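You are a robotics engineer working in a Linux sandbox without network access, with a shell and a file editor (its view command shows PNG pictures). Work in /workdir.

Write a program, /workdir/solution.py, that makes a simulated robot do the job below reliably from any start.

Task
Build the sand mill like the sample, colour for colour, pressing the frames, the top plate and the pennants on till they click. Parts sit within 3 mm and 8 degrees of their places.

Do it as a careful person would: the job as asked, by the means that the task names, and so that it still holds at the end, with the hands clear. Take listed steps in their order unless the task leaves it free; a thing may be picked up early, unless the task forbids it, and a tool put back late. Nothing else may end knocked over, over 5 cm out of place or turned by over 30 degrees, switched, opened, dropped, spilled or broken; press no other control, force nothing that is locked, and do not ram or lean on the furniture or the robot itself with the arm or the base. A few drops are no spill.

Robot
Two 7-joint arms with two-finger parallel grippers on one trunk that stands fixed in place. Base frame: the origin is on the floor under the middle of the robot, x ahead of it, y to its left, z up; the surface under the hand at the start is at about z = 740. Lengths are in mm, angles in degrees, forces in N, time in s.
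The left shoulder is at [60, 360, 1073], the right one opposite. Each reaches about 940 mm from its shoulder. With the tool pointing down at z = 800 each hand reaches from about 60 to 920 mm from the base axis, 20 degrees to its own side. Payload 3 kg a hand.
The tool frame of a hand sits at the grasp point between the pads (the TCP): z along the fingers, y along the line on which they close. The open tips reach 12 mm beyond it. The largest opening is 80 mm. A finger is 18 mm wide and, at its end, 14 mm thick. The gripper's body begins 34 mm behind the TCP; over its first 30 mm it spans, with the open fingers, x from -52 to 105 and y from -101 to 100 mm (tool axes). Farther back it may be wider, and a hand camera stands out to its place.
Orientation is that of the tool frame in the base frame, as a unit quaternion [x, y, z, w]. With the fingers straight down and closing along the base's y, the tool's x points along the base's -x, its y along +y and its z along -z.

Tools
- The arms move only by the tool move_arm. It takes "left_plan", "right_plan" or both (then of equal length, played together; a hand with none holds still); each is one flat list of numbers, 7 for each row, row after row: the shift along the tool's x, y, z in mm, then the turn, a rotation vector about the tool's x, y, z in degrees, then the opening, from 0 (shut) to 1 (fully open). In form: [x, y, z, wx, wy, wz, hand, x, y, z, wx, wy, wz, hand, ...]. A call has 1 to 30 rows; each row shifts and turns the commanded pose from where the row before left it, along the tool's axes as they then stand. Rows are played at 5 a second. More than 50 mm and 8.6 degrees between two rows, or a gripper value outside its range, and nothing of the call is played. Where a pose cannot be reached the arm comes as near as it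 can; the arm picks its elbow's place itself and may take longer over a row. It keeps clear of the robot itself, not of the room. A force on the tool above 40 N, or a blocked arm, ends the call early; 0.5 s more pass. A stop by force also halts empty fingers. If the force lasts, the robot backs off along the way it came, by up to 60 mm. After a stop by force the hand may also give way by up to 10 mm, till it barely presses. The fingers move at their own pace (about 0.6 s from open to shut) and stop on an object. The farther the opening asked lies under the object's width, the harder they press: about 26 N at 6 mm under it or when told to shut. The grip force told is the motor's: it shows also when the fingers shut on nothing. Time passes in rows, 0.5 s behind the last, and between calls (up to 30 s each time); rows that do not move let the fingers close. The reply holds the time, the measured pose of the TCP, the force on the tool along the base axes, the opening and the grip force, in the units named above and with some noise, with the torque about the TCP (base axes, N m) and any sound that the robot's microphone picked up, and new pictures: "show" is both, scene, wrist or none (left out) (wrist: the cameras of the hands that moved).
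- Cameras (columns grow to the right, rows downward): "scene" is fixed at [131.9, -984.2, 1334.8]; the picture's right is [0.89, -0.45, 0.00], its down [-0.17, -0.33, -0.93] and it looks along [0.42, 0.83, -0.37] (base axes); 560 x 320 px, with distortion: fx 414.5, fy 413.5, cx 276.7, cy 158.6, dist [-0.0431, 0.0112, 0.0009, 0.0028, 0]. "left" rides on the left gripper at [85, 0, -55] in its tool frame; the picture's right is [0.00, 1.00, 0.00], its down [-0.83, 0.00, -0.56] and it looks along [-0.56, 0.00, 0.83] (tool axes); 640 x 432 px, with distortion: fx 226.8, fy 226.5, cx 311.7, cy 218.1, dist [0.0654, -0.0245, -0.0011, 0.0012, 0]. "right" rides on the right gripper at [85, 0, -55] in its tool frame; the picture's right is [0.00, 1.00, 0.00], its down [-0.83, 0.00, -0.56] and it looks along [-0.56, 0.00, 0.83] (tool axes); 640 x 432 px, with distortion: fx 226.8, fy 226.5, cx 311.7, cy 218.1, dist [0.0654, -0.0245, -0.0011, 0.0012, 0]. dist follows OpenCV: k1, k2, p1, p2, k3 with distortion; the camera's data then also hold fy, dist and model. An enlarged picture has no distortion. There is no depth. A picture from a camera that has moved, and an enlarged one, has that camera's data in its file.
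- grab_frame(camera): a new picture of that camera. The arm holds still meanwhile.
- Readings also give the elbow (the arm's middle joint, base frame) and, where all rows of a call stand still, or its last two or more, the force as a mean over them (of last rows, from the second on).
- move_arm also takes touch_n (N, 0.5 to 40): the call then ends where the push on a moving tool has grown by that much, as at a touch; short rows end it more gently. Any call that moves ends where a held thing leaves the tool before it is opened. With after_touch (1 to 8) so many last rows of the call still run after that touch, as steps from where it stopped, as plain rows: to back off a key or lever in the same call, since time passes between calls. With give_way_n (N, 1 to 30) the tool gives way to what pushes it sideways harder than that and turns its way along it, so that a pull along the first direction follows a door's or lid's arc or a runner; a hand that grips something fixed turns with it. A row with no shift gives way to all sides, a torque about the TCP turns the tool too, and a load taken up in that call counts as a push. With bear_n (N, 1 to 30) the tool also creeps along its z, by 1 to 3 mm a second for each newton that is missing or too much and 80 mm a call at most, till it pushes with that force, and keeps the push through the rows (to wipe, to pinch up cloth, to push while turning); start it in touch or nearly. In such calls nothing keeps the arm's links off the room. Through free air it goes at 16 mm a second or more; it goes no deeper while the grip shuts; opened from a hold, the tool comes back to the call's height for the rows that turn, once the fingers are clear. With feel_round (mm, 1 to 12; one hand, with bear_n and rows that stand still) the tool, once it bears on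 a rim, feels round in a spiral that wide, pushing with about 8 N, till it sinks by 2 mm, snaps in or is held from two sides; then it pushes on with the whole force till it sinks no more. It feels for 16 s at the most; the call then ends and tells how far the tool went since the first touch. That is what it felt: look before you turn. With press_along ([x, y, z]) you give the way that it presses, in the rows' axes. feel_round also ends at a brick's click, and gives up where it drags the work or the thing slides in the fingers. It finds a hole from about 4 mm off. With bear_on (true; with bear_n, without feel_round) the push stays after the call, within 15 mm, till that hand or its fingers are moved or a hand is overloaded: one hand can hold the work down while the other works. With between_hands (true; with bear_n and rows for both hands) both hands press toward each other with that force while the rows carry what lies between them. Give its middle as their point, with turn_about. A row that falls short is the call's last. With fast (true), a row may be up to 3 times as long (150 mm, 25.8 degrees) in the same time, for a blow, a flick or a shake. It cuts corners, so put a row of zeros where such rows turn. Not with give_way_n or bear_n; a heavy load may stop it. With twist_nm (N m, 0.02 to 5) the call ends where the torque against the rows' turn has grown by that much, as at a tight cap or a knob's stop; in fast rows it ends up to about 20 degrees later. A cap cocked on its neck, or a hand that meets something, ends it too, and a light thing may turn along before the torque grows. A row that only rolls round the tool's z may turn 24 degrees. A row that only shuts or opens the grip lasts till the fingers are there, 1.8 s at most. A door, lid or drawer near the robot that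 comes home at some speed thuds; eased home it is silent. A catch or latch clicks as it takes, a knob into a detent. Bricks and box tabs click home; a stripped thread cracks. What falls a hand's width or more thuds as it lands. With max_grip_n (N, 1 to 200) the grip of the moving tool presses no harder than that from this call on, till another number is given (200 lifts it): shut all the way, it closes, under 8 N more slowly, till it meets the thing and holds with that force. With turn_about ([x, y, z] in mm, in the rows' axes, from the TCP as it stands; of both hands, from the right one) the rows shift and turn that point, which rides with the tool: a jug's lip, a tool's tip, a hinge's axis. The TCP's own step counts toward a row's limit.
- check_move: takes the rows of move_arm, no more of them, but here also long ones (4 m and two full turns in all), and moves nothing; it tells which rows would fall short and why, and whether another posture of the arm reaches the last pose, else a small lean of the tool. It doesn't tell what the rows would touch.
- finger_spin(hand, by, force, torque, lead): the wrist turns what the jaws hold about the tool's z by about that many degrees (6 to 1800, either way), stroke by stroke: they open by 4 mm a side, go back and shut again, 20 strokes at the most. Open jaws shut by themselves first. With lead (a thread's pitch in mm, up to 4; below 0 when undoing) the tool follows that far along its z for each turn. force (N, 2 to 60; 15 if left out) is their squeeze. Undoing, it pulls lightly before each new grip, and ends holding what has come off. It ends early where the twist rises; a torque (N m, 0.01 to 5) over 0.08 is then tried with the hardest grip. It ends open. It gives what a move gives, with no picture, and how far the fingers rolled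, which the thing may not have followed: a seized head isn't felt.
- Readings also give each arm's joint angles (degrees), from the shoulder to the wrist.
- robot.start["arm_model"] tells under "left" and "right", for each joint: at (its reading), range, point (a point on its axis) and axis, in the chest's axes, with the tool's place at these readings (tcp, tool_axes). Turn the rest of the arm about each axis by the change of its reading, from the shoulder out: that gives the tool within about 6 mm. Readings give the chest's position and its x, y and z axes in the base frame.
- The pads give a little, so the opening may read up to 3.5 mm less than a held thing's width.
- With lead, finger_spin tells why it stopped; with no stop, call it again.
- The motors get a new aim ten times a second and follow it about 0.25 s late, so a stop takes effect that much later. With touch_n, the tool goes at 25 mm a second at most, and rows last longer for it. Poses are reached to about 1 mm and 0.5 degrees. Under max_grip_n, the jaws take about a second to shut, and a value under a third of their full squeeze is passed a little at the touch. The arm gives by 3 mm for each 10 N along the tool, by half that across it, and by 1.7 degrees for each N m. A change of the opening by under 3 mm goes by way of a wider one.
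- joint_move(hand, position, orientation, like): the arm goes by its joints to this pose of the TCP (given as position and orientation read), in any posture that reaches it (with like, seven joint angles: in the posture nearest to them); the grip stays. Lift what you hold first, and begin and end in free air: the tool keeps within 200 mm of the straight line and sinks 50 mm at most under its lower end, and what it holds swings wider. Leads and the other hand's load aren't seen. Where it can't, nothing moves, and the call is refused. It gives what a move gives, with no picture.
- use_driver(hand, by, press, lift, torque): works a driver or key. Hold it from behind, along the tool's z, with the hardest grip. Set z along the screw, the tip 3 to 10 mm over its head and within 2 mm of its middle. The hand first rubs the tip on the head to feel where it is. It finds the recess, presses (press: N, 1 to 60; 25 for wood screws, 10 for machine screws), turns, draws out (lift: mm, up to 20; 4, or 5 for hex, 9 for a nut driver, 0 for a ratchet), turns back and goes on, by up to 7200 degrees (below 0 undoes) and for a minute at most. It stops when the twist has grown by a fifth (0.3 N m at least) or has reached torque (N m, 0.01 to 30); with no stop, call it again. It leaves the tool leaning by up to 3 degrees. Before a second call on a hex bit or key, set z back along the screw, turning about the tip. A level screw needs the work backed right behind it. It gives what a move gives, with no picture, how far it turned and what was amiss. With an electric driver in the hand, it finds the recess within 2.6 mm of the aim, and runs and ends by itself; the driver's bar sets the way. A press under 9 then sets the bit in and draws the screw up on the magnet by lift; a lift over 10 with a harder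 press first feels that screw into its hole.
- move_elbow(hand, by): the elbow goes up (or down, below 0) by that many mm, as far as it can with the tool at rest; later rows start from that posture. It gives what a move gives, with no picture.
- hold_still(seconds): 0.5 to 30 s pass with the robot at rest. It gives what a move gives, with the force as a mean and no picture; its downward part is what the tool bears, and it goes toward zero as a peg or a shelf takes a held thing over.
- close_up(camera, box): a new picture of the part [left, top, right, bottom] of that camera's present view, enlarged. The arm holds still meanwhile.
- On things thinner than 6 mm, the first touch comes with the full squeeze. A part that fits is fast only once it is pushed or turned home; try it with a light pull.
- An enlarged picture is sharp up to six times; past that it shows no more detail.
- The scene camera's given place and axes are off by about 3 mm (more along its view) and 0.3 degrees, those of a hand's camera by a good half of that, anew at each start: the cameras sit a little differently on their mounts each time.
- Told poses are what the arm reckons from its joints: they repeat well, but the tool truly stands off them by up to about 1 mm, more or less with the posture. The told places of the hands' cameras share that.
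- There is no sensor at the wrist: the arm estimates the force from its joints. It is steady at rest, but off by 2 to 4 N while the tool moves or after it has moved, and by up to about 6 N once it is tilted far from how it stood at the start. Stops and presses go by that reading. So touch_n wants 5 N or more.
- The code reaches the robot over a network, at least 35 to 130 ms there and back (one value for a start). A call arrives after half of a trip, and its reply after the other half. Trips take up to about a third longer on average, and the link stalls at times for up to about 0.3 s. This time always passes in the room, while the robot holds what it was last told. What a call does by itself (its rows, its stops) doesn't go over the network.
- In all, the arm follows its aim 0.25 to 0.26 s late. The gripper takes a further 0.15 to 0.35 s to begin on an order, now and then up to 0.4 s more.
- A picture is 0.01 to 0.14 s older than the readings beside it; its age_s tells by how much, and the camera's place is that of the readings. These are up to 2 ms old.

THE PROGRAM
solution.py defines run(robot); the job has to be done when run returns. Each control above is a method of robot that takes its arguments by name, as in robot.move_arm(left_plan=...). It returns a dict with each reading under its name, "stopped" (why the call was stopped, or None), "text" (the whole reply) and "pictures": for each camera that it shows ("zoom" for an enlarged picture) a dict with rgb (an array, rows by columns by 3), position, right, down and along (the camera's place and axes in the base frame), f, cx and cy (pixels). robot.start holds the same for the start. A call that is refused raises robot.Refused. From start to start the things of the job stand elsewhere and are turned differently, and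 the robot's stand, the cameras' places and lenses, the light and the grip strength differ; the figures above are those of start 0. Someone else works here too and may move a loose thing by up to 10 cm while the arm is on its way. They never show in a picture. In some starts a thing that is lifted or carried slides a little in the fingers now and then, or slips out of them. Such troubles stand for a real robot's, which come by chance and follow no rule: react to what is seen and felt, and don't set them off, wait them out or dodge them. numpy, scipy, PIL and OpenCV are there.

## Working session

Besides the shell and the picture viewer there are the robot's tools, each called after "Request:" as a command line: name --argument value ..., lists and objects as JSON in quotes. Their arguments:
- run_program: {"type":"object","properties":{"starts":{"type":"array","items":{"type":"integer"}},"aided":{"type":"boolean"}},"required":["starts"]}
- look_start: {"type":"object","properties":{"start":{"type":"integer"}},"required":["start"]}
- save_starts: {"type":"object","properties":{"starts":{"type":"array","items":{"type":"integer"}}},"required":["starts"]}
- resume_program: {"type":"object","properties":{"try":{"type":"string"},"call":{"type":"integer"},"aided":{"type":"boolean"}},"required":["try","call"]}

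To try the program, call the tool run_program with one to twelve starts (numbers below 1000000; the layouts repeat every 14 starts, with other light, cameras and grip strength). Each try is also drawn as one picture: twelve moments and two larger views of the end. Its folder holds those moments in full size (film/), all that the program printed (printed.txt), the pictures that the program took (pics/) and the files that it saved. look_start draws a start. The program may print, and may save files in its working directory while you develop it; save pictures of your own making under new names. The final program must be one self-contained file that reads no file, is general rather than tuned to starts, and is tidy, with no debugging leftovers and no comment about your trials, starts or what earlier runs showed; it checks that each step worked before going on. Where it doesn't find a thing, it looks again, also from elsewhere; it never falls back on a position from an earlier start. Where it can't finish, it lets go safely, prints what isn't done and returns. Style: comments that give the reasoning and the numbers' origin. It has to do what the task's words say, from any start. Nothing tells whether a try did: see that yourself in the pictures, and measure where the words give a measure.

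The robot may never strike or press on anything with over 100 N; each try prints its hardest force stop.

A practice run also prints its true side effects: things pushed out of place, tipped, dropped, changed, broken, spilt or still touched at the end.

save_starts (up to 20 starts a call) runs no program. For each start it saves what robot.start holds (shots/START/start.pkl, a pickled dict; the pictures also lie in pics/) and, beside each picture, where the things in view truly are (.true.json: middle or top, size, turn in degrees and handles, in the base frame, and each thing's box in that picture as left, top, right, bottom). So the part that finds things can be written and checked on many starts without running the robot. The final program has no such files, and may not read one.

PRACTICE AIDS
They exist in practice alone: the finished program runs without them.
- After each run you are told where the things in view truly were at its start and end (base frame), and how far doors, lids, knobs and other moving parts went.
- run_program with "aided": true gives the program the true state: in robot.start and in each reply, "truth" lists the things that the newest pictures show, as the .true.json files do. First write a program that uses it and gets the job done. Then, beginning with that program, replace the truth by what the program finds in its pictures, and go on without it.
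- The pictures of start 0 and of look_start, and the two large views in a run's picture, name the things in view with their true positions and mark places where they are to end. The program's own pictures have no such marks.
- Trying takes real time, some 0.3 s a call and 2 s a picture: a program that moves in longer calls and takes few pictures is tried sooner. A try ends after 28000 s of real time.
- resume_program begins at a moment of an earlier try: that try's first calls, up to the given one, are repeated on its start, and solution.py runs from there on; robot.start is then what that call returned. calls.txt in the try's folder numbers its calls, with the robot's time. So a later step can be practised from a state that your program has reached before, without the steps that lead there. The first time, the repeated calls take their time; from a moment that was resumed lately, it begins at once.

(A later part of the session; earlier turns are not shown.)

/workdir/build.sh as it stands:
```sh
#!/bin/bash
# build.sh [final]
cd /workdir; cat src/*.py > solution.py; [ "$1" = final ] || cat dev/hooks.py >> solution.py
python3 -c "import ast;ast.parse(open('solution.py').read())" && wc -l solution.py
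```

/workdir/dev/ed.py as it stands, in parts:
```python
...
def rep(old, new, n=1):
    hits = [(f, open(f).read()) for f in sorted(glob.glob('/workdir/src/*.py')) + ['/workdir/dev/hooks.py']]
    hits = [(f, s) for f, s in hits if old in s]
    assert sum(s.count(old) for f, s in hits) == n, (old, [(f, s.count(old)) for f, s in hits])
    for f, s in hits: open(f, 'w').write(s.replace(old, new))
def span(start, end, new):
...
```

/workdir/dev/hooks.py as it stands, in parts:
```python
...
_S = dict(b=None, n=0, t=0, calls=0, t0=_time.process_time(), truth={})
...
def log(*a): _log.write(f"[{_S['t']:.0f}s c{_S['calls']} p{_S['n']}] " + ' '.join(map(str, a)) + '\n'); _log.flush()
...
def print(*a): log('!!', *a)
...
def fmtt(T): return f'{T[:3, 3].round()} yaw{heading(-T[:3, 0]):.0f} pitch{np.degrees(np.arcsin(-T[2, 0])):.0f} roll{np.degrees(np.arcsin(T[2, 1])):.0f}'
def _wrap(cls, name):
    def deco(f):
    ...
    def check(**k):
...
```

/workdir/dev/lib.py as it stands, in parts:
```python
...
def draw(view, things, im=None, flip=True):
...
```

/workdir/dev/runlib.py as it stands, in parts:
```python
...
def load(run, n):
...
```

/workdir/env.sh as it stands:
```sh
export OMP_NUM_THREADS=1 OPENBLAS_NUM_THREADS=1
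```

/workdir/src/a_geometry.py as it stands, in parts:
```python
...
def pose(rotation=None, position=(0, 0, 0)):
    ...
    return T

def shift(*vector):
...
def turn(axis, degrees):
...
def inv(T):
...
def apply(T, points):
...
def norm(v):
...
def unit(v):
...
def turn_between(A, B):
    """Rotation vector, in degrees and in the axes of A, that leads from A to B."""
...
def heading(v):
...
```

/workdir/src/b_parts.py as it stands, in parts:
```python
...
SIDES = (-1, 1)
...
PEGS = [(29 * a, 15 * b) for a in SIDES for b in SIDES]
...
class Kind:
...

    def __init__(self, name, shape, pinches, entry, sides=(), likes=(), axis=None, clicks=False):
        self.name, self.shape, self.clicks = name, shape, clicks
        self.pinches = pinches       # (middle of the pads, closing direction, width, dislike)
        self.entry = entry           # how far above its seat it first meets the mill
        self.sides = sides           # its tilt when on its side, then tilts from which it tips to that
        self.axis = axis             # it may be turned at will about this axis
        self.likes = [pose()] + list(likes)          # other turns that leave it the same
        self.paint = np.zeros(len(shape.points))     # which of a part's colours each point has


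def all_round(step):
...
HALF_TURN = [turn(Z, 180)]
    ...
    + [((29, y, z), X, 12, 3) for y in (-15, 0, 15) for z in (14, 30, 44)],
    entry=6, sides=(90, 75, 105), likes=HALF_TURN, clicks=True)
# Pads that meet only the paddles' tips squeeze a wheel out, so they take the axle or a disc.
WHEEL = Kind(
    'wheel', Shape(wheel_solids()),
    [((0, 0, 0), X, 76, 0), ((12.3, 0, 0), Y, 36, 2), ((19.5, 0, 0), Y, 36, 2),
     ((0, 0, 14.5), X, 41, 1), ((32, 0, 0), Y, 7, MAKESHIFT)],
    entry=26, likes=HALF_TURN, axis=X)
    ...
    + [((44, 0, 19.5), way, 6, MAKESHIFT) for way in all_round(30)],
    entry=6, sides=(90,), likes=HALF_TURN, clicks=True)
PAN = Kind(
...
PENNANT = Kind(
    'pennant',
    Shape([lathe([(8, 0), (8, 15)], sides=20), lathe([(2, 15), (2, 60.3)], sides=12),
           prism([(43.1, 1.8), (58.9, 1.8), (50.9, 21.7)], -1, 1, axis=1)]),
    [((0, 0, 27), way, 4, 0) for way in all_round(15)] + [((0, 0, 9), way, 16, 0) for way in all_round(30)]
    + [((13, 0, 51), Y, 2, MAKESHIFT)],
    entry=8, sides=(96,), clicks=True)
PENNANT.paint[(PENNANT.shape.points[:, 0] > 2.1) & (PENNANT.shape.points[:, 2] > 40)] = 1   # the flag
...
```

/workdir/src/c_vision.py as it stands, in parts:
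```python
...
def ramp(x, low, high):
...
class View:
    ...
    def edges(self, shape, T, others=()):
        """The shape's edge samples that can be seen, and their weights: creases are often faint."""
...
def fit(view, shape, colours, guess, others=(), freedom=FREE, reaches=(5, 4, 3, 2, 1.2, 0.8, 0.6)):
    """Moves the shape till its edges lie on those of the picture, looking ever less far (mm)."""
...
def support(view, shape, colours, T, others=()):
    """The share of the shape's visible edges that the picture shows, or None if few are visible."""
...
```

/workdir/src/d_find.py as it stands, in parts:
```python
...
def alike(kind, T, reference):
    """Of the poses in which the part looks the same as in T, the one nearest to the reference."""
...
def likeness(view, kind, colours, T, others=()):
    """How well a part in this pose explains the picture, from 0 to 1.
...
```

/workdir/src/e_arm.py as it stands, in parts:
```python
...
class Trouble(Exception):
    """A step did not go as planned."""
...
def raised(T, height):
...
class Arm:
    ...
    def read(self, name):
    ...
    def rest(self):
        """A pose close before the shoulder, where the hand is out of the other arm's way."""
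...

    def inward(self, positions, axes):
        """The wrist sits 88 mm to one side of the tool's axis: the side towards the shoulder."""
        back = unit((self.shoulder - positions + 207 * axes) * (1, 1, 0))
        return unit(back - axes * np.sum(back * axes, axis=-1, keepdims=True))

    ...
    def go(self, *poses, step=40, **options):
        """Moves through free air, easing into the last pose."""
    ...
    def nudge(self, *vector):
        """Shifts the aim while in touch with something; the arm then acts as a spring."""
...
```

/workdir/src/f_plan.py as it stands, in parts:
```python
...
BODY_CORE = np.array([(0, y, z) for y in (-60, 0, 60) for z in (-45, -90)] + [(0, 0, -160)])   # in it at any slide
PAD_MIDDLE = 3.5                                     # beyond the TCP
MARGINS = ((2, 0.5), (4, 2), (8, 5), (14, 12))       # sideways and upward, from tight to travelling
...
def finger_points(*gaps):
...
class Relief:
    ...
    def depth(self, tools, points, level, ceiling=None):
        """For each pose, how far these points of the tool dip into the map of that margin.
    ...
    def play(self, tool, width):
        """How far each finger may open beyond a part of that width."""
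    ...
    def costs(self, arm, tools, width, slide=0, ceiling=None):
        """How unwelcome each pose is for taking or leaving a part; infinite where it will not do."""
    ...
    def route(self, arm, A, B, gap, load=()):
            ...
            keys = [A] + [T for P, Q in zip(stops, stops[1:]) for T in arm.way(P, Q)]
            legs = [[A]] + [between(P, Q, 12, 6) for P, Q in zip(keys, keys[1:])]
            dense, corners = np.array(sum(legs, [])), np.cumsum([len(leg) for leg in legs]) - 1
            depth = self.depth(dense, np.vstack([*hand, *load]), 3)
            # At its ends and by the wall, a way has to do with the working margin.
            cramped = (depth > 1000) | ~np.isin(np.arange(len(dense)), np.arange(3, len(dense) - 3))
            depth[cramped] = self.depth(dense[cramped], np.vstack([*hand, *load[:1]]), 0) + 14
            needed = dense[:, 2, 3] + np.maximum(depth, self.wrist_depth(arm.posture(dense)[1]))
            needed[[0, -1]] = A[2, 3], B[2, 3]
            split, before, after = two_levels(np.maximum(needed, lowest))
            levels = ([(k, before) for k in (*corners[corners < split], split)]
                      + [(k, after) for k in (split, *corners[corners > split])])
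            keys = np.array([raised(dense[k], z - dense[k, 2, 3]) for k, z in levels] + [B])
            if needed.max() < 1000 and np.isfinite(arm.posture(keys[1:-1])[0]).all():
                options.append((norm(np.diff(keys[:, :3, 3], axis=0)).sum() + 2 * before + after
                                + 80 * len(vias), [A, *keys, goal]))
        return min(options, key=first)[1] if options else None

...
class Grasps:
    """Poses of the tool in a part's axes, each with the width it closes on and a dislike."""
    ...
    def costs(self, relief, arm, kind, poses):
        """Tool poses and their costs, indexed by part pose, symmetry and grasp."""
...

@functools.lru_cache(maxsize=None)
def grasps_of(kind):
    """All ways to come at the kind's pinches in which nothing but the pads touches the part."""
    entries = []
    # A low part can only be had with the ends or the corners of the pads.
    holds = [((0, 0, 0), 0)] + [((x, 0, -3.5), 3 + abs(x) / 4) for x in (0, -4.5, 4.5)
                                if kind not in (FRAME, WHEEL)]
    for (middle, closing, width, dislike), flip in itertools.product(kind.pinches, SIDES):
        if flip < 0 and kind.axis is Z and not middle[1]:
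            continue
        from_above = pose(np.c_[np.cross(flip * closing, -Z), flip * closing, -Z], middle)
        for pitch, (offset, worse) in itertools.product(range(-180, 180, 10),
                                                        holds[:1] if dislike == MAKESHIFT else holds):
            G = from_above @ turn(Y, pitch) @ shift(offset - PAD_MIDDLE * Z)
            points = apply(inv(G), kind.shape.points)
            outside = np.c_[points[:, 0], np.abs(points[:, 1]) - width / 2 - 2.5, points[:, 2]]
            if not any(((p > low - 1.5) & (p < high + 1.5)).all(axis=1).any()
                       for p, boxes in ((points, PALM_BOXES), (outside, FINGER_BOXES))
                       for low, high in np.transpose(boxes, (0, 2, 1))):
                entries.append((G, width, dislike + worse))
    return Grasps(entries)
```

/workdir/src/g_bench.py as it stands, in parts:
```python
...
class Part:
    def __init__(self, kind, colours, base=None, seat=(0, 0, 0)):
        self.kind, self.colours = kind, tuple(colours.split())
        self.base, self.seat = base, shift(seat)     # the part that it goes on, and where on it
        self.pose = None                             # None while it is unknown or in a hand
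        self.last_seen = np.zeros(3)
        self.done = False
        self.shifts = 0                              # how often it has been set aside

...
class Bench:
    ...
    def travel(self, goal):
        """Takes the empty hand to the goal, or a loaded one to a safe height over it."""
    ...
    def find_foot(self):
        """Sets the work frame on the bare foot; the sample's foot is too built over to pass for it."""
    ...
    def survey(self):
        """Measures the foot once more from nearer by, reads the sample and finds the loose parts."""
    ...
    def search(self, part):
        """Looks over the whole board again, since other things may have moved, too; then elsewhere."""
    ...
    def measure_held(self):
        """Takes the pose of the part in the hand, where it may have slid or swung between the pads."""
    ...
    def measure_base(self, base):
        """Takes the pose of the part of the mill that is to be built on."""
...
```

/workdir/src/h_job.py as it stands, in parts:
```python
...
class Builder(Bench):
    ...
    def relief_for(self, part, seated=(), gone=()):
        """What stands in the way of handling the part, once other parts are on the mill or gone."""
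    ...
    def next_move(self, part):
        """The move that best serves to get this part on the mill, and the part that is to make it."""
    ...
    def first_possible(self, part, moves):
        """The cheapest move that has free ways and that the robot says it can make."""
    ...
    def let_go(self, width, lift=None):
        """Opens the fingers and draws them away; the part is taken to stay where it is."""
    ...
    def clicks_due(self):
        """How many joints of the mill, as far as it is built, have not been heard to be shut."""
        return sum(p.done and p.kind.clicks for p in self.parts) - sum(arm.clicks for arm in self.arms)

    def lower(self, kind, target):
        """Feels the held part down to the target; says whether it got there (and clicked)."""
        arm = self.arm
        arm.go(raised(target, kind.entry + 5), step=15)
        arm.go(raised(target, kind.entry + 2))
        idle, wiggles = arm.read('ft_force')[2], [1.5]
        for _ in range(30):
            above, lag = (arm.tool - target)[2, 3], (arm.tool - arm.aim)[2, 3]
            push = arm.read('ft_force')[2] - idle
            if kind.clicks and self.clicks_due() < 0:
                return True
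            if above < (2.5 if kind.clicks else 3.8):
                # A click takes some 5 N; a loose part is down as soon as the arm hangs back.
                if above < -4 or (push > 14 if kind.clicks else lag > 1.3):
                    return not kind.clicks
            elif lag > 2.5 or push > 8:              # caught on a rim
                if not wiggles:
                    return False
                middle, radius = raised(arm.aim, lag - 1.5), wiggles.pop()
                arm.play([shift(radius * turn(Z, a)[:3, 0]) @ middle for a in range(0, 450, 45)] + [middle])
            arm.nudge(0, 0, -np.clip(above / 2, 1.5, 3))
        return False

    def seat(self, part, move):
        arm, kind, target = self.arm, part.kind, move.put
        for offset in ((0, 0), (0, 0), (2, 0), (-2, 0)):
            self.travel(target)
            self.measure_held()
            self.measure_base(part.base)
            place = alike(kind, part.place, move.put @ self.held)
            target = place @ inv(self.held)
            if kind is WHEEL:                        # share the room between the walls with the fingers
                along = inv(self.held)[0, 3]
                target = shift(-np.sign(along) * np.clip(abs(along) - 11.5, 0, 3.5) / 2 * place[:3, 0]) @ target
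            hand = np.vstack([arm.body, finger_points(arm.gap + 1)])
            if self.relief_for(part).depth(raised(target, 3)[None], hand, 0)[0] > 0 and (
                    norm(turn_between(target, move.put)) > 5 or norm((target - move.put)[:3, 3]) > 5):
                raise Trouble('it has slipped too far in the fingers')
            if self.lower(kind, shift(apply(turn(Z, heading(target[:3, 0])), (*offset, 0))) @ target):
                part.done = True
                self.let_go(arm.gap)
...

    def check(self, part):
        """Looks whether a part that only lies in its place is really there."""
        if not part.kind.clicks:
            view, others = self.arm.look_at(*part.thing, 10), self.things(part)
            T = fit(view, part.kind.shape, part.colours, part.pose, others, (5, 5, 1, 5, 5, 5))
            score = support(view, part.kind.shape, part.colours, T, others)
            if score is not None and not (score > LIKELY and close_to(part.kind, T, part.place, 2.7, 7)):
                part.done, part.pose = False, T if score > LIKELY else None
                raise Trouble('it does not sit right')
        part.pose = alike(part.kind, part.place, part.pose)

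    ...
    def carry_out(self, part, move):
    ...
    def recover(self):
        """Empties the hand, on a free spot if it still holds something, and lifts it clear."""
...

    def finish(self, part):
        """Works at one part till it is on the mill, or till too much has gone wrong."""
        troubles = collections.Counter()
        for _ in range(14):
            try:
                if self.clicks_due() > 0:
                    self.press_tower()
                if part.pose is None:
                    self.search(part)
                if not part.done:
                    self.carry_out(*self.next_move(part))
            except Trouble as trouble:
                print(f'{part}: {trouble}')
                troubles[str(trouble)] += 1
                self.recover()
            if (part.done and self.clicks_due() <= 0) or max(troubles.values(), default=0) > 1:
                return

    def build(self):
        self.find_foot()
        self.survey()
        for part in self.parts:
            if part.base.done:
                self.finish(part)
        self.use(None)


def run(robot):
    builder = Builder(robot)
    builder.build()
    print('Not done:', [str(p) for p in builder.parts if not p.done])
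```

```bash
cd /workdir && . ./env.sh && cat dev/show.py dev/runlib.py && python3 dev/show.py 012_start2 97 98 99 100; sed -n 60,223p src/c_vision.py
```

```text
exec(open('/workdir/dev/runlib.py').read())
a = sys.argv[1:]; plain = '-p' in a; a = [x for x in a if x != '-p']
ims = []; run = None
for x in a:
    if '_' in x or 'start' in x: run = x
    else: ims.append(overlay(run, int(x), plain=plain))
tile(ims, '/tmp/show.png', cols=2 if len(ims) in (2, 4) else 3, w=760 if len(ims) in (1, 2, 4) else 560)
exec(open('/workdir/dev/lib.py').read())
def load(run, n):
    run = run if os.path.isdir(run) else sorted(glob.glob(f'/workdir/runs/{run}*'))[0]
    d = pickle.load(open(f'{run}/v{n:03d}.pkl', 'rb'))
    f = sorted(glob.glob(f'{run}/pics/*_zoom.png'), key=lambda s: int(os.path.basename(s).split('_')[0]))[n - 1]
    pic = dict(d['pic'], rgb=cv2.imread(f)[..., ::-1])
    v = View(pic, d['camera'], d['gains'], list(zip([FINGER, FINGER, PALM], d['hand'])))
    parts = mill_parts()
    for p, T, dn in zip(parts, d['poses'], d['done']): p.pose, p.done = T, dn
    d['parts'] = parts; d['tool'] = d['hand'][2] if d['hand'] else None
    d['loadpart'] = None if d['load'] is None else parts[1 + d['load']]
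    smp = [(p.kind.shape, shift(SAMPLE_AT) @ p.design) for p in parts]
    d['things'] = lambda *but: FIXTURES + smp + [p.thing for p in parts if p.pose is not None and p not in but]
    return v, d
def overlay(run, n, nxt=True, plain=False):
    v, d = load(run, n)
    e = d
    if nxt:
        try: e = load(run, n + 1)[1]
        except Exception: pass
    th = [(p.kind.shape, p.colours, p.pose, e['things'](p)) for p in e['parts'] if p.pose is not None and (d['load'] is None or p is not e['parts'][1 + d['load']])]
    if d['load'] is not None:
        th.append((d['loadpart'].kind.shape, d['loadpart'].colours, d['tool'] @ e['held']))
    im = draw(v, [] if plain else th)
    cv2.putText(im, f'{n}', (5, 20), 0, .7, (0, 255, 255), 2)
    return im
def tile(ims, path, cols=3, w=620):
    h = max(int(i.shape[0] * w / i.shape[1]) for i in ims); h = min(h, w)
    out = np.zeros((h * ((len(ims) + cols - 1) // cols), w * min(cols, len(ims)), 3), np.uint8)
    for k, i in enumerate(ims):
        s = min(w / i.shape[1], h / i.shape[0]); i = cv2.resize(i, None, fx=s, fy=s, interpolation=cv2.INTER_AREA)
        out[k // cols * h:k // cols * h + i.shape[0], k % cols * w:k % cols * w + i.shape[1]] = i
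    cv2.imwrite(path, out)
class FakeRobot:
    Refused = Exception
    def __init__(self): self.start = pickle.load(open(sorted(glob.glob('/workdir/shots/*/start.pkl'))[0], 'rb'))
    def check_move(self, **k): return dict(text='')
def builder(d):
    b = Builder(FakeRobot())
    for p, T, dn in zip((b.foot, *b.parts), d['poses'], d['done']): p.pose, p.done = T, dn
    for a in b.arms: a.work = d['work']
    b.load = None if d['load'] is None else b.parts[d['load']]; b.held = d['held']
    return b
def fmtt(T): return f'{T[:3, 3].round()} yaw{heading(-T[:3, 0]):.0f} pitch{np.degrees(np.arcsin(-T[2, 0])):.0f} roll{np.degrees(np.arcsin(T[2, 1])):.0f}'
def fmt(T): return 'None' if T is None else f'{T[:3, 3]} y{heading(T[:3, 0]):.1f} t{angle(T[:3, 2], Z):.1f}'
        return ((pixels > border) & (pixels < self.size - 1 - border)).all(axis=-1)

    def tint(self, colours):
        """How much each pixel looks like one of the colours, from 0 to 1."""
        if colours not in self.tints:
            hue, saturation, value = cv2.split(cv2.cvtColor(self.rgb / 255, cv2.COLOR_RGB2HSV))
            maps = []
            for colour in colours:
                if colour == 'white':
                    maps.append(ramp(saturation, 0.32, 0.2) * ramp(value, 0.12, 0.2))
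                elif colour == 'black':
                    maps.append(ramp(value, 0.5, 0.3))
                else:
                    middle, spread, least = PLASTICS[colour]
                    maps.append(ramp(np.abs(wrap(hue - middle)), spread + 2, spread - 2)
                                * ramp(saturation, least - 0.06, least + 0.06))
            self.tints[colours] = np.max(maps, axis=0).astype(np.float32)
        return self.tints[colours]

    def strength(self, slope):
        """Edge strength from 0 to 1; it saturates so that faint white edges count, too."""
        slope = np.maximum(slope - self.grain, 0)
        return slope / (slope + 2 * self.grain)

    def in_sight(self, points, others):
        """Which points are in the picture and not behind the fingers or the other things."""
        seen = self.inside(self.project(points))
        rays = unit(points - self.eye)
        for shape, T in self.hand + list(others):
            offset = apply(T, shape.centre) - self.eye
            near = seen & (offset @ offset - (rays @ offset) ** 2 < shape.radius ** 2)
            if near.any():
                back = inv(T)
                seen[near] = ~hidden(apply(back, points[near]), apply(back, self.eye),
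                                     shape.triangles, slack=2.0)
        return seen

    def outline(self, things):
        """Mask of the pixels that these (shape, pose) pairs cover."""
        mask = np.zeros(self.rgb.shape[:2], np.uint8)
        for shape, T in things:
            corners = np.clip(self.project(apply(T, shape.triangles)), -5000, 5000)
            for triangle in np.round(corners * 4).astype(np.int32):
                cv2.fillConvexPoly(mask, triangle, 1, shift=2)
        return mask

    def edges(self, shape, T, others=()):
        """The shape's edge samples that can be seen, and their weights: creases are often faint."""
        index, contour = shape.edges_seen(apply(inv(T), self.eye))
        seen = self.in_sight(apply(T, shape.edge[index]), others)
        return index[seen], (shape.length[index] * np.where(contour, 1, 0.5))[seen]

    def match(self, points, tangents, colours, reach):
        """Looks up to `reach` pixels across each model edge for the picture's edge.

        Gives the direction of the search, the offset found (pixels) and the edge's strength.
        """
        pixels = self.project(points)
        along = unit(self.project(points + 0.1 * tangents) - pixels).astype(np.float32)
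        across = along[:, ::-1] * np.float32([1, -1])
        steps = np.arange(-int(reach) - 1, int(reach) + 2)
        line = pixels[:, None] + steps[:, None] * across[:, None]
        dx, dy = (sample(s, line) for s in self.slopes)
        slope, askew = (norm(dx * d[:, :1, None] + dy * d[:, 1:, None]) for d in (across, along))
        before, peak, after = slope[:, :-2], slope[:, 1:-1], slope[:, 2:]
        beside = across[:, None] * max(2.5, 1.5 * self.scale(points[0]))   # rims shine; look past them
        tint = np.max([sample(self.tint(colours), line[:, 1:-1] + k * beside) for k in (-1, 0, 1)], 0)
        strength = (self.strength(peak - askew[:, 1:-1]) * (peak >= before) * (peak > after)
                    * (0.2 + 0.8 * tint))
        best = np.arange(len(points)), np.argmax(strength * np.exp(-(steps[1:-1] / reach) ** 2), 1)
        bend = np.minimum((before - 2 * peak + after)[best], -1e-6)
        return across, steps[1:-1][best[1]] + (before - after)[best] / bend / 2, strength[best]


def fit(view, shape, colours, guess, others=(), freedom=FREE, reaches=(5, 4, 3, 2, 1.2, 0.8, 0.6)):
    """Moves the shape till its edges lie on those of the picture, looking ever less far (mm)."""
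    T, strayed = guess, np.zeros(6)
    prior = np.diag(1 / np.square(np.r_[freedom[:3], np.radians(freedom[3:])]))
    for count, reach in enumerate(reaches):
        if count % 2 == 0:
            index, weight = view.edges(shape, T, others)
        if len(index) < 5:
            break
        points, centre = apply(T, shape.edge[index]), apply(T, shape.centre)
        scale = view.scale(centre)
        reach = max(reach, 2.5 / scale)
        across, offset, strength = view.match(points, shape.tangent[index] @ T[:3, :3].T, colours,
                                              reach * scale)
        moved = view.project(points + 0.01 * np.eye(3)[:, None]) - view.project(points)
        by_shift = np.einsum('kij,ij->ik', moved, across) / 0.01 / scale
        J, offset, step = np.c_[by_shift, np.cross(points - centre, by_shift)], offset / scale, np.zeros(6)
        for _ in range(5):
            # An edge is good to about 0.15 mm over each 10 mm of its length: a weight of 4 to the mm.
            w = 4 * weight * strength / (1 + (3 * (offset - J @ step) / reach) ** 2) ** 2
            step = np.linalg.solve(J.T @ (J * w[:, None]) + prior, J.T @ (w * offset) - prior @ strayed)
        strayed += step
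        T = shift(step[:3]) @ about(centre, pose(rotation_by(step[3:]))) @ T
    return T


def support(view, shape, colours, T, others=()):
    """The share of the shape's visible edges that the picture shows, or None if few are visible."""
    index, weight = view.edges(shape, T, others)
    if weight.sum() < 25:
        return None
    slack = max(1.3, 0.5 * view.scale(apply(T, shape.centre)))
    _, offset, strength = view.match(apply(T, shape.edge[index]), shape.tangent[index] @ T[:3, :3].T,
                                     colours, 2 * slack)
    return float(np.average(ramp(strength, 0.1, 0.45) * np.exp(-(offset / slack) ** 4), weights=weight))


def direction_maps(view, colours, low, cell, cells):
    """Coarse maps of where the picture has an edge in each of eight directions, then of the colour.

    The maps begin at the pixel `low` and have `cells` cells a side, each `cell` pixels wide.
    """
    fine = min(3, int(np.ceil(cell)))
    steps = (np.arange(cells * fine) - (fine - 1) / 2) * cell / fine
    grid = low + np.stack(np.meshgrid(steps, steps), axis=-1)
    dx, dy = (sample(s, grid) for s in view.slopes)
    tint = sample(view.tint(colours), grid)
    xx, yy, xy = (dx * dx).sum(2), (dy * dy).sum(2), (dx * dy).sum(2)
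    spread = np.ones((2 * fine + 1,) * 2, np.uint8)
    strength = view.strength(np.sqrt(xx + yy) - view.grain) * cv2.dilate(tint, spread)
    direction = np.arctan2(2 * xy, xx - yy) / 2
    maps = [cv2.dilate(strength * np.cos(direction - k * np.pi / 8) ** 8, spread) for k in range(8)]
    maps = np.array([cv2.GaussianBlur(cv2.resize(m, (cells, cells), interpolation=cv2.INTER_AREA),
                                      (0, 0), 0.7) for m in maps + [tint]])
    maps[:8] -= 0.5 * maps[:8].mean(axis=0)          # clutter has edges in every direction
    return maps


def sweep(view, shape, colours, near, rotations, reach):
    """Slides the shape, in each rotation, up to `reach` mm round a point; the best poses first."""
    scale = view.scale(near)
    cell = scale * max(1.2, shape.radius / 26)
    window = 2 * int(reach * scale / cell) + 1
    cells = window + int(3.2 * shape.radius * scale / cell)
    low = view.project(near) - cell * (cells // 2)
    windows = np.lib.stride_tricks.sliding_window_view(
        direction_maps(view, colours, low, cell, cells), (window, window), axis=(1, 2))

    def corner(pixels):
        column, row = np.clip(np.round((pixels - low) / cell) - window // 2, 0, cells - window).T
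        return row.astype(int), column.astype(int)

    found = []
    for rotation in rotations:
        T = pose(rotation, near - rotation @ shape.centre)
        index, weight = shape.sketch(apply(inv(T), view.eye))
        points = apply(T, shape.edge[index])
        pixels = view.project(points)
        along = view.project(points + shape.tangent[index] @ rotation.T) - pixels
        direction = np.round(np.arctan2(along[:, 0], -along[:, 1]) * 8 / np.pi).astype(int) % 8
        weight = weight * np.minimum(1, norm(along) / scale)
        score = np.tensordot(weight, windows[(direction, *corner(pixels))], 1) / weight.sum() ** 0.75
        body = view.project(apply(T, shape.points[::len(shape.points) // 30]))
        score *= windows[(8, *corner(body))].mean(axis=0)
        best = np.unravel_index(score.argmax(), score.shape)
        found.append((score[best], T, (np.array(best[::-1]) - window // 2) * cell))
    found.sort(key=lambda entry: -entry[0])
    ray, pixel = unit(near - view.eye), view.project(near)
    return [about(view.eye, swing(ray, view.ray(pixel + moved))) @ T
            for score, T, moved in found[:20] if score > max(0.4, 0.7 * found[0][0])]
```

View /tmp/show.png

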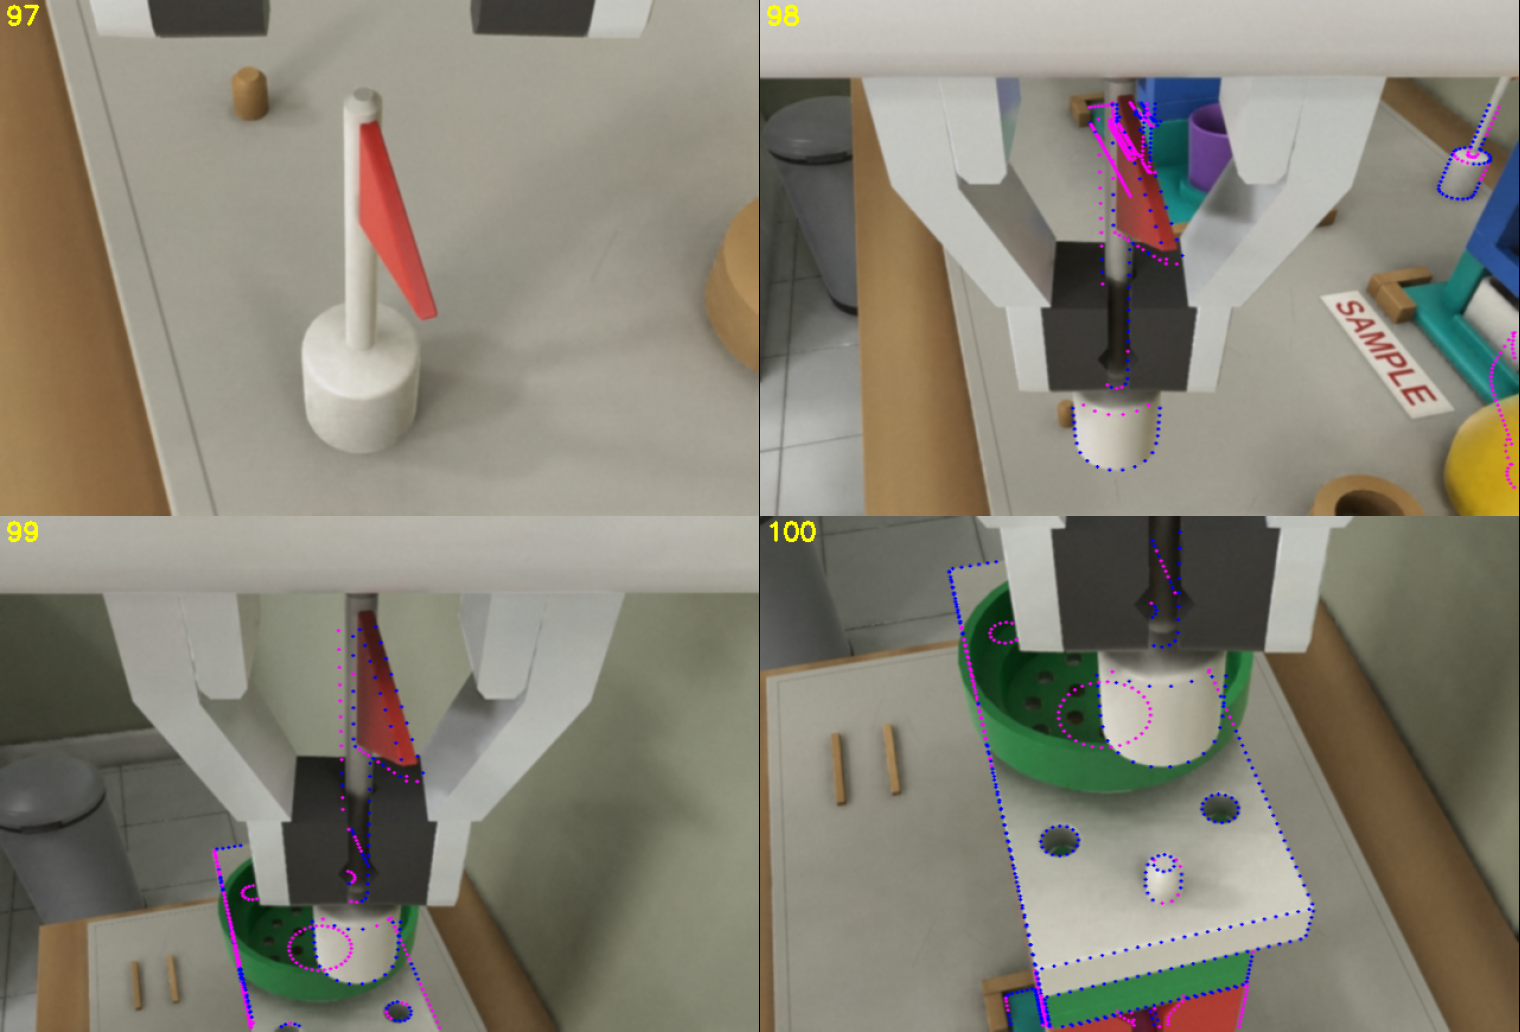

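```bash
cd /workdir && . ./env.sh && cat > /tmp/t.py <<'E'
exec(open('/workdir/dev/runlib.py').read())
np.set_printoptions(precision=2, suppress=True)
v0, d0 = load('012_start2', 98); H = d0['held']; ims = []
for n in (98, 99):
    v, d = load('012_start2', n); p = d['loadpart']; tool = d['tool']; sh = p.kind.shape
    for fr in ((0.001,)*6, (0.2, 0.2, 0.2, 0.5, 0.5, 5), (5,)*6):
        T = fit(v, sh, p.colours, tool @ H, (), fr); h = inv(tool) @ T
        print(n, fr[0], (h - H)[:3, 3], H[:3, :3] @ turn_between(H, h), 'lik %.2f sup %.2f' % (likeness(v, p.kind, p.colours, T), support(v, sh, p.colours, T)))
        if n == 99:
            im = draw(v, [(sh, p.colours, T)]); w = im.shape[1]; ims.append(cv2.resize(im[:, int(w*.33):int(w*.62)], None, fx=1.6, fy=1.6))
cv2.imwrite('/tmp/show.png', np.hstack(ims))
E
python3 /tmp/t.py
```

```text
98 0.001 [0. 0. 0.] [ 0.  0. -0.] lik 0.47 sup 0.57
98 0.2 [0.06 0.16 0.14] [0.06 0.05 1.39] lik 0.65 sup 0.77
98 5 [-0.23  0.25  0.95] [-0.04 -0.13  0.56] lik 0.76 sup 0.90
99 0.001 [0. 0. 0.] [ 0.  0. -0.] lik 0.51 sup 0.58
99 0.2 [0.19 0.05 0.22] [0.12 0.21 1.69] lik 0.71 sup 0.80
99 5 [0.15 0.23 0.67] [-0.09 -0.18  1.01] lik 0.84 sup 0.95
```

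View /tmp/show.png

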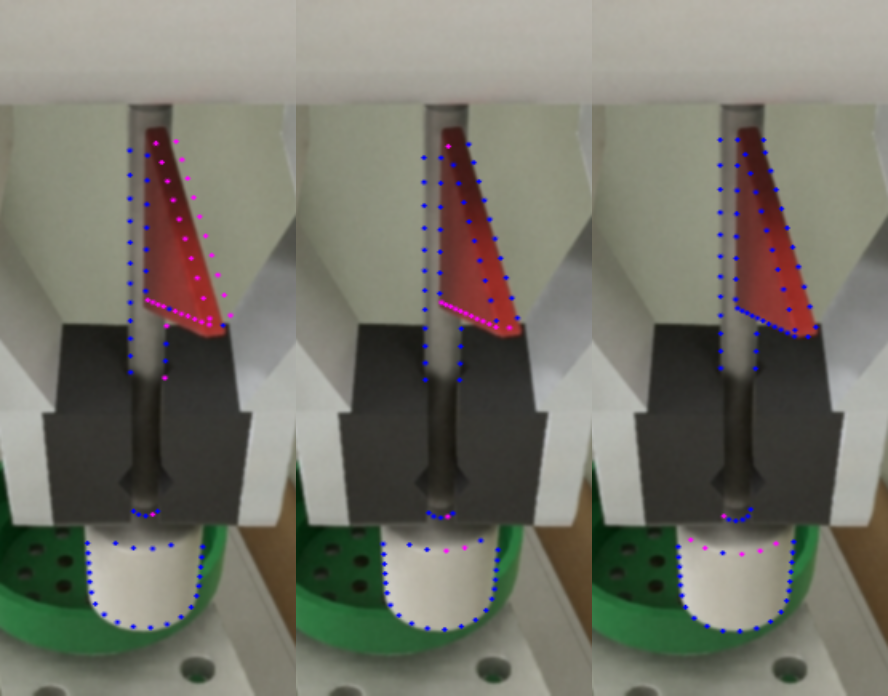

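```bash
cd /workdir && . ./env.sh && cat dev/ed.py
cat > /tmp/e.py <<'E'
exec(open('dev/ed.py').read())
rep("""likes=(), axis=None, clicks=False):
        self.name, self.shape, self.clicks = name, shape, clicks
        self.pinches = pinches       # (middle of the pads, closing direction, width, dislike)
""", """likes=(), axis=None, presses=()):
        self.name, self.shape, self.clicks = name, shape, bool(presses)
        self.pinches = pinches       # (middle of the pads, closing direction, width, dislike)
        self.presses = presses       # where to click it home: (middle of the tips, direction, opening)
""")
rep("""entry=6, sides=(90, 75, 105), likes=HALF_TURN, clicks=True)""",
    """entry=6, sides=(90, 75, 105), likes=HALF_TURN,
    presses=[((0, 0, 58), unit((x, y, 0)), 51) for x, y in PEGS[:2]])      # on two opposite pegs""")
rep("""entry=6, sides=(90,), likes=HALF_TURN, clicks=True)""",
    """entry=6, sides=(90,), likes=HALF_TURN, presses=[((0, 0, 10), way, 20) for way in all_round(45)])""")
rep("""entry=8, sides=(96,), clicks=True)""",
    """entry=8, sides=(96,), presses=[(60.3 * Z + 7 * way, way, 0) for way in all_round(45)])""")
rep("""        from_above = pose(np.c_[np.cross(flip * closing, -Z), flip * closing, -Z], middle)
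""", "")
rep("G = from_above @ turn(Y, pitch)", "G = from_above(middle, flip * closing) @ turn(Y, pitch)")
rep("""@functools.lru_cache(maxsize=None)
def grasps_of(kind):""", '''def from_above(position, closing):
    return pose(np.c_[np.cross(closing, -Z), closing, -Z], position)


def presses_of(kind):
    """All ways to bear on the kind with the fingertips; a leaning hand does it near their lower edges."""
    return Grasps((from_above(middle, flip * closing) @ turn(Y, pitch) @ shift(7 * np.sign(pitch), 0, -TIP),
                   gap, abs(pitch) / 5)
                  for middle, closing, gap in kind.presses for flip in SIDES for pitch in range(-20, 21, 10))


@functools.lru_cache(maxsize=None)
def grasps_of(kind):''')
rep("PAD_MIDDLE = 3.5                                     # beyond the TCP", "PAD_MIDDLE, TIP = 3.5, 12                            # beyond the TCP")
rep("""            needed[[0, -1]] = A[2, 3], B[2, 3]
""", """            needed = np.maximum(needed, arm.lowest_at(dense[:, :3, 3]))
            needed[[0, -1]] = A[2, 3], B[2, 3]
""")
rep("""    def inward(self, positions, axes):""", '''    def lowest_at(self, positions):
        """Near the shoulder the hand stays as high as at rest, since the elbow folds no farther."""
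        return self.rest[2, 3] - 350 * ramp(norm((positions - self.shoulder)[:, :2]), 290, 430)

    def inward(self, positions, axes):''')
span("    def lower(self, kind, target):", "    def check(self, part):", '''    def lower(self, kind, target):
        """Feels the held part down till it is well into its seat; says whether it got there.

        The arm gives by about 1 mm for 2 N, so how far it hangs back is a finer measure than its force.
        """
        arm, wiggles = self.arm, [1.5]
        arm.go(raised(target, kind.entry + 5), step=15, touch_n=10)
        arm.go(raised(target, kind.entry + 2))
        for _ in range(30):
            above, lag = (arm.tool - target)[2, 3], (arm.tool - arm.aim)[2, 3]
            if above < (3.3 if kind.clicks else -4) or (above < 3.8 and lag > 1.3):
                return True
            if lag > (1.7 if kind.clicks else 2.5):  # caught on a rim
                if not wiggles:
                    return False
                middle, radius = raised(arm.aim, lag - 1), wiggles.pop()
                arm.play([shift(radius * turn(Z, a)[:3, 0]) @ middle for a in range(0, 450, 45)] + [middle])
            arm.nudge(0, 0, -1 if kind.clicks else -np.clip(above / 2, 1.5, 3))
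        return False

    def seat(self, part, move):
        arm, kind, target = self.arm, part.kind, move.put
        for offset in ((0, 0), (0, 0), (2, 0), (-2, 0)):
            self.travel(target)
            self.measure_held()
            self.measure_base(part.base)
            place = alike(kind, part.place, move.put @ self.held)
            target = place @ inv(self.held)
            if kind is WHEEL:                        # share the room between the walls with the fingers
                along = inv(self.held)[0, 3]
                target = shift(-np.sign(along) * np.clip(abs(along) - 11.5, 0, 3.5) / 2 * place[:3, 0]) @ target
            hand = np.vstack([arm.body, finger_points(arm.gap + 1)])
            if self.relief_for(part).depth(raised(target, 3)[None], hand, 0)[0] > 0 and (
                    norm(turn_between(target, move.put)) > 5 or norm((target - move.put)[:3, 3]) > 5):
                raise Trouble('it has slipped too far in the fingers')
            if self.lower(kind, shift(apply(turn(Z, heading(target[:3, 0])), (*offset, 0))) @ target):
                part.done, part.pressed = True, not kind.clicks
                self.let_go(arm.gap)
                return self.check(part)
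            arm.go(raised(target, kind.entry + 15), step=10)
        raise Trouble('it would not go into its seat')

    def press(self, part):
        """Presses a part that rests on its pegs till it clicks.

        Only the fingertips bear on it: were it gripped, its last jump could jerk the joints below open.
        """
        presses, relief, moves = presses_of(part.kind), self.relief_for(part), []
        for arm in self.arms:
            tools, cost = (a[0] for a in presses.costs(relief, arm, part.kind, [part.pose]))
            moves += [Move(cost[i, k] + presses.dislikes[k] + norm(turn_between(arm.tool, tools[i, k])) / 100
                           + (arm is not self.arm), arm, tools[i, k], tools[i, k], inv(presses.tools[k]),
                           presses.widths[k], 0, True) for i, k in np.argwhere(np.isfinite(cost))]
        move = self.first_possible(part, moves)
        if move is None:
            raise Trouble('it is out of reach for pressing')
        arm, touch = self.arm, inv(part.pose) @ move.pick
        arm.opening = move.width
        self.travel(raised(move.pick, 30))
        tool = part.pose @ touch
        arm.go(raised(tool, 9), step=15, touch_n=10)
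        arm.go(raised(tool, 4.5))
        # A click takes about 4 N.  A pennant stands beside the tower, so it gets little more than that.
        while self.clicks_due() >= 0 and (arm.tool - arm.aim)[2, 3] < (4 if part.kind is PENNANT else 6):
            arm.nudge(0, 0, -0.6)
            if (arm.tool - tool)[2, 3] < -3:
                break
        part.pressed = self.clicks_due() < 0
        arm.go(raised(tool, 30), step=15)
        if not part.pressed:
            raise Trouble('it did not click')

''')
rep("sum(p.done and p.kind.clicks for p in self.parts)", "sum(p.pressed and p.kind.clicks for p in self.parts)")
rep("""        self.done = False
""", """        self.done = False                            # whether it is in its seat,
        self.pressed = False                         # and has clicked there if it is of a kind that does
""")
span("    def finish(self, part):", None, '''    def finish(self, part):
        """Works at one part till it is on the mill, or till too much has gone wrong."""
        troubles = collections.Counter()
        for _ in range(14):
            try:
                if part.pose is None:
                    self.search(part)
                if not part.done:
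                    self.carry_out(*self.next_move(part))
                if part.done and not part.pressed:
                    self.press(part)
            except Trouble as trouble:
                print(f'{part}: {trouble}')
                troubles[str(trouble)] += 1
                self.recover()
            if (part.done and part.pressed) or max(troubles.values(), default=0) > 1:
                return

    def build(self):
        self.find_foot()
        self.survey()
        for part in self.parts:
            if part.base.done:
                self.finish(part)
        self.use(None)


def run(robot):
    builder = Builder(robot)
    builder.build()
    print('Not done:', [str(p) for p in builder.parts if not (p.done and p.pressed)], builder.clicks_due())
''')
E
python3 /tmp/e.py && cat >> dev/hooks.py <<'E'
@_wrap(Builder, 'press')
def _(old, self, part):
    c = _S['calls']; _S['trace'] = []
    try: return old(self, part)
    finally: log('  press', part, self.arm.side, fmtt(self.arm.tool), 'calls', _S['calls'] - c, *_S['trace'][-3:]); _S['trace'] = None
@_wrap(Arm, 'nudge')
def _(old, self, *v):
    old(self, *v)
    if _S.get('trace') is not None: _S['trace'].append('z%.1f/lag%.1f/F%s' % (self.tool[2, 3], (self.tool - self.aim)[2, 3], self.read('ft_force').round().astype(int)))
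E
./build.sh
```

```text
import glob
def rep(old, new, n=1):
    hits = [(f, open(f).read()) for f in sorted(glob.glob('/workdir/src/*.py')) + ['/workdir/dev/hooks.py']]
    hits = [(f, s) for f, s in hits if old in s]
    assert sum(s.count(old) for f, s in hits) == n, (old, [(f, s.count(old)) for f, s in hits])
    for f, s in hits: open(f, 'w').write(s.replace(old, new))
def span(start, end, new):
    hits = [(f, open(f).read()) for f in sorted(glob.glob('/workdir/src/*.py'))]
    hits = [(f, s) for f, s in hits if start in s]
    assert len(hits) == 1 and hits[0][1].count(start) == 1, start
    f, s = hits[0]; i = s.index(start); j = len(s) if end is None else s.index(end, i + 1)
    open(f, 'w').write(s[:i] + new + s[j:])
2073 solution.py
```

Request:
run_program --starts '[8,10,11]' --aided true

```text
start 8: the program ran to its end; ended at 659 s after 497 calls; force stops 0; side effects: none; picture: runs/021_start8/film.png
truly, at the start (base frame, mm): white catch pan middle [586.0, 50.0, 759.0], turned 1.0 degrees; purple pail middle [559.0, 11.0, 755.0], turned -100.0 degrees; yellow mill wheel middle [717.0, 308.0, 770.0], turned -90.0 degrees; pink mill wheel middle [642.0, 318.0, 770.0], turned -38.0 degrees; orange mill wheel middle [692.0, 197.0, 770.0], turned -80.0 degrees; yellow hopper middle [710.0, -178.0, 772.0], turned -82.0 degrees; green sieve middle [805.0, 103.0, 760.0], turned 2.0 degrees; blue frame middle [829.0, 7.0, 781.0], turned -5.0 degrees; red frame middle [794.0, 215.0, 781.0], turned 71.0 degrees; green frame middle [817.0, 318.0, 781.0], turned 91.0 degrees; white top plate middle [630.0, 165.0, 761.0], turned -90.0 degrees; red pennant middle [566.0, 146.0, 770.0], turned -28.0 degrees; red pennant middle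 [587.0, -143.0, 770.0], turned -36.0 degrees; sample mill middle [793.0, -111.0, 878.0], turned -90.0 degrees; teal mill foot middle [715.0, 79.0, 767.0], turned -90.0 degrees; paddle wheel axle middle [675.0, -309.0, 770.0], turned -90.0 degrees
truly, at the end (base frame, mm): white catch pan middle [715.0, 100.0, 765.0], turned -90.0 degrees; purple pail middle [715.0, 37.0, 771.0], turned 66.0 degrees; yellow mill wheel middle [715.0, 102.0, 805.0], turned -90.0 degrees; pink mill wheel middle [716.0, 100.0, 857.0], turned -90.0 degrees; orange mill wheel middle [716.0, 100.0, 909.0], turned -90.0 degrees; yellow hopper middle [716.0, 100.0, 952.0], turned -80.0 degrees; green sieve middle [716.0, 100.0, 974.0], turned 48.0 degrees; blue frame middle [716.0, 101.0, 805.0], turned 90.0 degrees; red frame middle [716.0, 101.0, 857.0], turned 90.0 degrees; green frame middle [716.0, 101.0, 909.0], turned 90.0 degrees; white top plate middle [716.0, 101.0, 941.0], turned -90.0 degrees; red pennant middle [714.0, 152.0, 973.0], turned 99.0 degrees; red pennant middle [715.0, 64.0, 973.0], turned 90.0 degrees

start 10: the program ran to its end; ended at 671 s after 550 calls; force stops 0; side effects: none; picture: runs/021_start10/film.png
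truly, at the start (base frame, mm): white catch pan middle [630.0, 5.0, 760.0], turned -2.0 degrees; purple pail middle [572.0, -86.0, 754.0], turned 22.0 degrees; yellow mill wheel middle [690.0, 294.0, 769.0], turned 82.0 degrees; pink mill wheel middle [634.0, 235.0, 770.0], turned -90.0 degrees; orange mill wheel middle [717.0, 158.0, 770.0], turned -90.0 degrees; yellow hopper middle [690.0, -202.0, 773.0], turned -90.0 degrees; green sieve middle [689.0, -113.0, 760.0], turned -150.0 degrees; blue frame middle [817.0, 122.0, 781.0], turned -59.0 degrees; red frame middle [823.0, 4.0, 781.0], turned -2.0 degrees; green frame middle [854.0, 299.0, 777.0], turned 15.0 degrees; white top plate middle [630.0, 115.0, 761.0], turned -90.0 degrees; red pennant middle [562.0, -30.0, 770.0], turned -76.0 degrees; red pennant middle [783.0, -53.0, 782.0], turned 143.0 degrees; sample mill middle [793.0, -161.0, 878.0], turned -90.0 degrees; paddle wheel axle middle [675.0, -359.0, 770.0], turned -90.0 degrees; teal mill foot middle [715.0, 29.0, 767.0], turned -90.0 degrees
truly, at the end (base frame, mm): white catch pan middle [716.0, 49.0, 765.0], turned -90.0 degrees; purple pail middle [716.0, -15.0, 771.0], turned 21.0 degrees; yellow mill wheel middle [716.0, 50.0, 805.0], turned 89.0 degrees; pink mill wheel middle [715.0, 49.0, 857.0], turned -91.0 degrees; orange mill wheel middle [715.0, 47.0, 909.0], turned -91.0 degrees; yellow hopper middle [716.0, 49.0, 952.0], turned -91.0 degrees; green sieve middle [716.0, 49.0, 974.0], turned -139.0 degrees; blue frame middle [716.0, 50.0, 805.0], turned -91.0 degrees; red frame middle [716.0, 50.0, 857.0], turned 89.0 degrees; green frame middle [716.0, 50.0, 909.0], turned -91.0 degrees; white top plate middle [716.0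, 50.0, 941.0], turned -91.0 degrees; red pennant middle [715.0, 100.0, 973.0], turned 99.0 degrees; red pennant middle [715.0, 13.0, 973.0], turned 90.0 degrees

start 11: the program ran to its end; ended at 522 s after 428 calls; force stops 0; side effects: none; picture: runs/021_start11/film.png
truly, at the start (base frame, mm): white catch pan middle [605.0, -88.0, 760.0], turned -25.0 degrees; purple pail middle [575.0, -192.0, 754.0], turned -13.0 degrees; yellow mill wheel middle [773.0, 208.0, 770.0], turned -74.0 degrees; pink mill wheel middle [609.0, 209.0, 770.0], turned -140.0 degrees; orange mill wheel middle [717.0, 108.0, 770.0], turned -90.0 degrees; yellow hopper middle [690.0, -252.0, 773.0], turned -90.0 degrees; green sieve middle [682.0, -157.0, 760.0], turned -90.0 degrees; blue frame middle [805.0, 105.0, 781.0], turned -93.0 degrees; red frame middle [854.0, 13.0, 780.0], turned 158.0 degrees; green frame middle [868.0, 195.0, 779.0], turned 100.0 degrees; white top plate middle [601.0, 83.0, 761.0], turned -122.0 degrees; red pennant middle [620.0, -192.0, 782.0], turned -90.0 degrees; red pennant middle [601.0, -262.0, 782.0], turned 57.0 degrees; paddle wheel axle middle [675.0, -409.0, 770.0], turned -90.0 degrees; teal mill foot middle [715.0, -21.0, 767.0], turned -90.0 degrees; sample mill middle [793.0, -211.0, 878.0], turned -90.0 degrees
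truly, at the end (base frame, mm): white catch pan middle [715.0, 2.0, 765.0], turned -90.0 degrees; purple pail middle [715.0, -63.0, 771.0], turned -58.0 degrees; yellow mill wheel middle [716.0, 2.0, 805.0], turned -89.0 degrees; pink mill wheel middle [716.0, -1.0, 857.0], turned -89.0 degrees; orange mill wheel middle [715.0, -1.0, 909.0], turned -89.0 degrees; yellow hopper middle [716.0, 1.0, 952.0], turned -91.0 degrees; green sieve middle [716.0, 0.0, 974.0], turned -90.0 degrees; blue frame middle [715.0, 1.0, 805.0], turned -89.0 degrees; red frame middle [715.0, 1.0, 857.0], turned 91.0 degrees; green frame middle [715.0, 1.0, 909.0], turned 91.0 degrees; white top plate middle [715.0, 1.0, 941.0], turned -89.0 degrees; red pennant middle [715.0, -36.0, 973.0], turned 95.0 degrees; red pennant middle [713.0, 51.0, 973.0], turned 104.0 degrees
```

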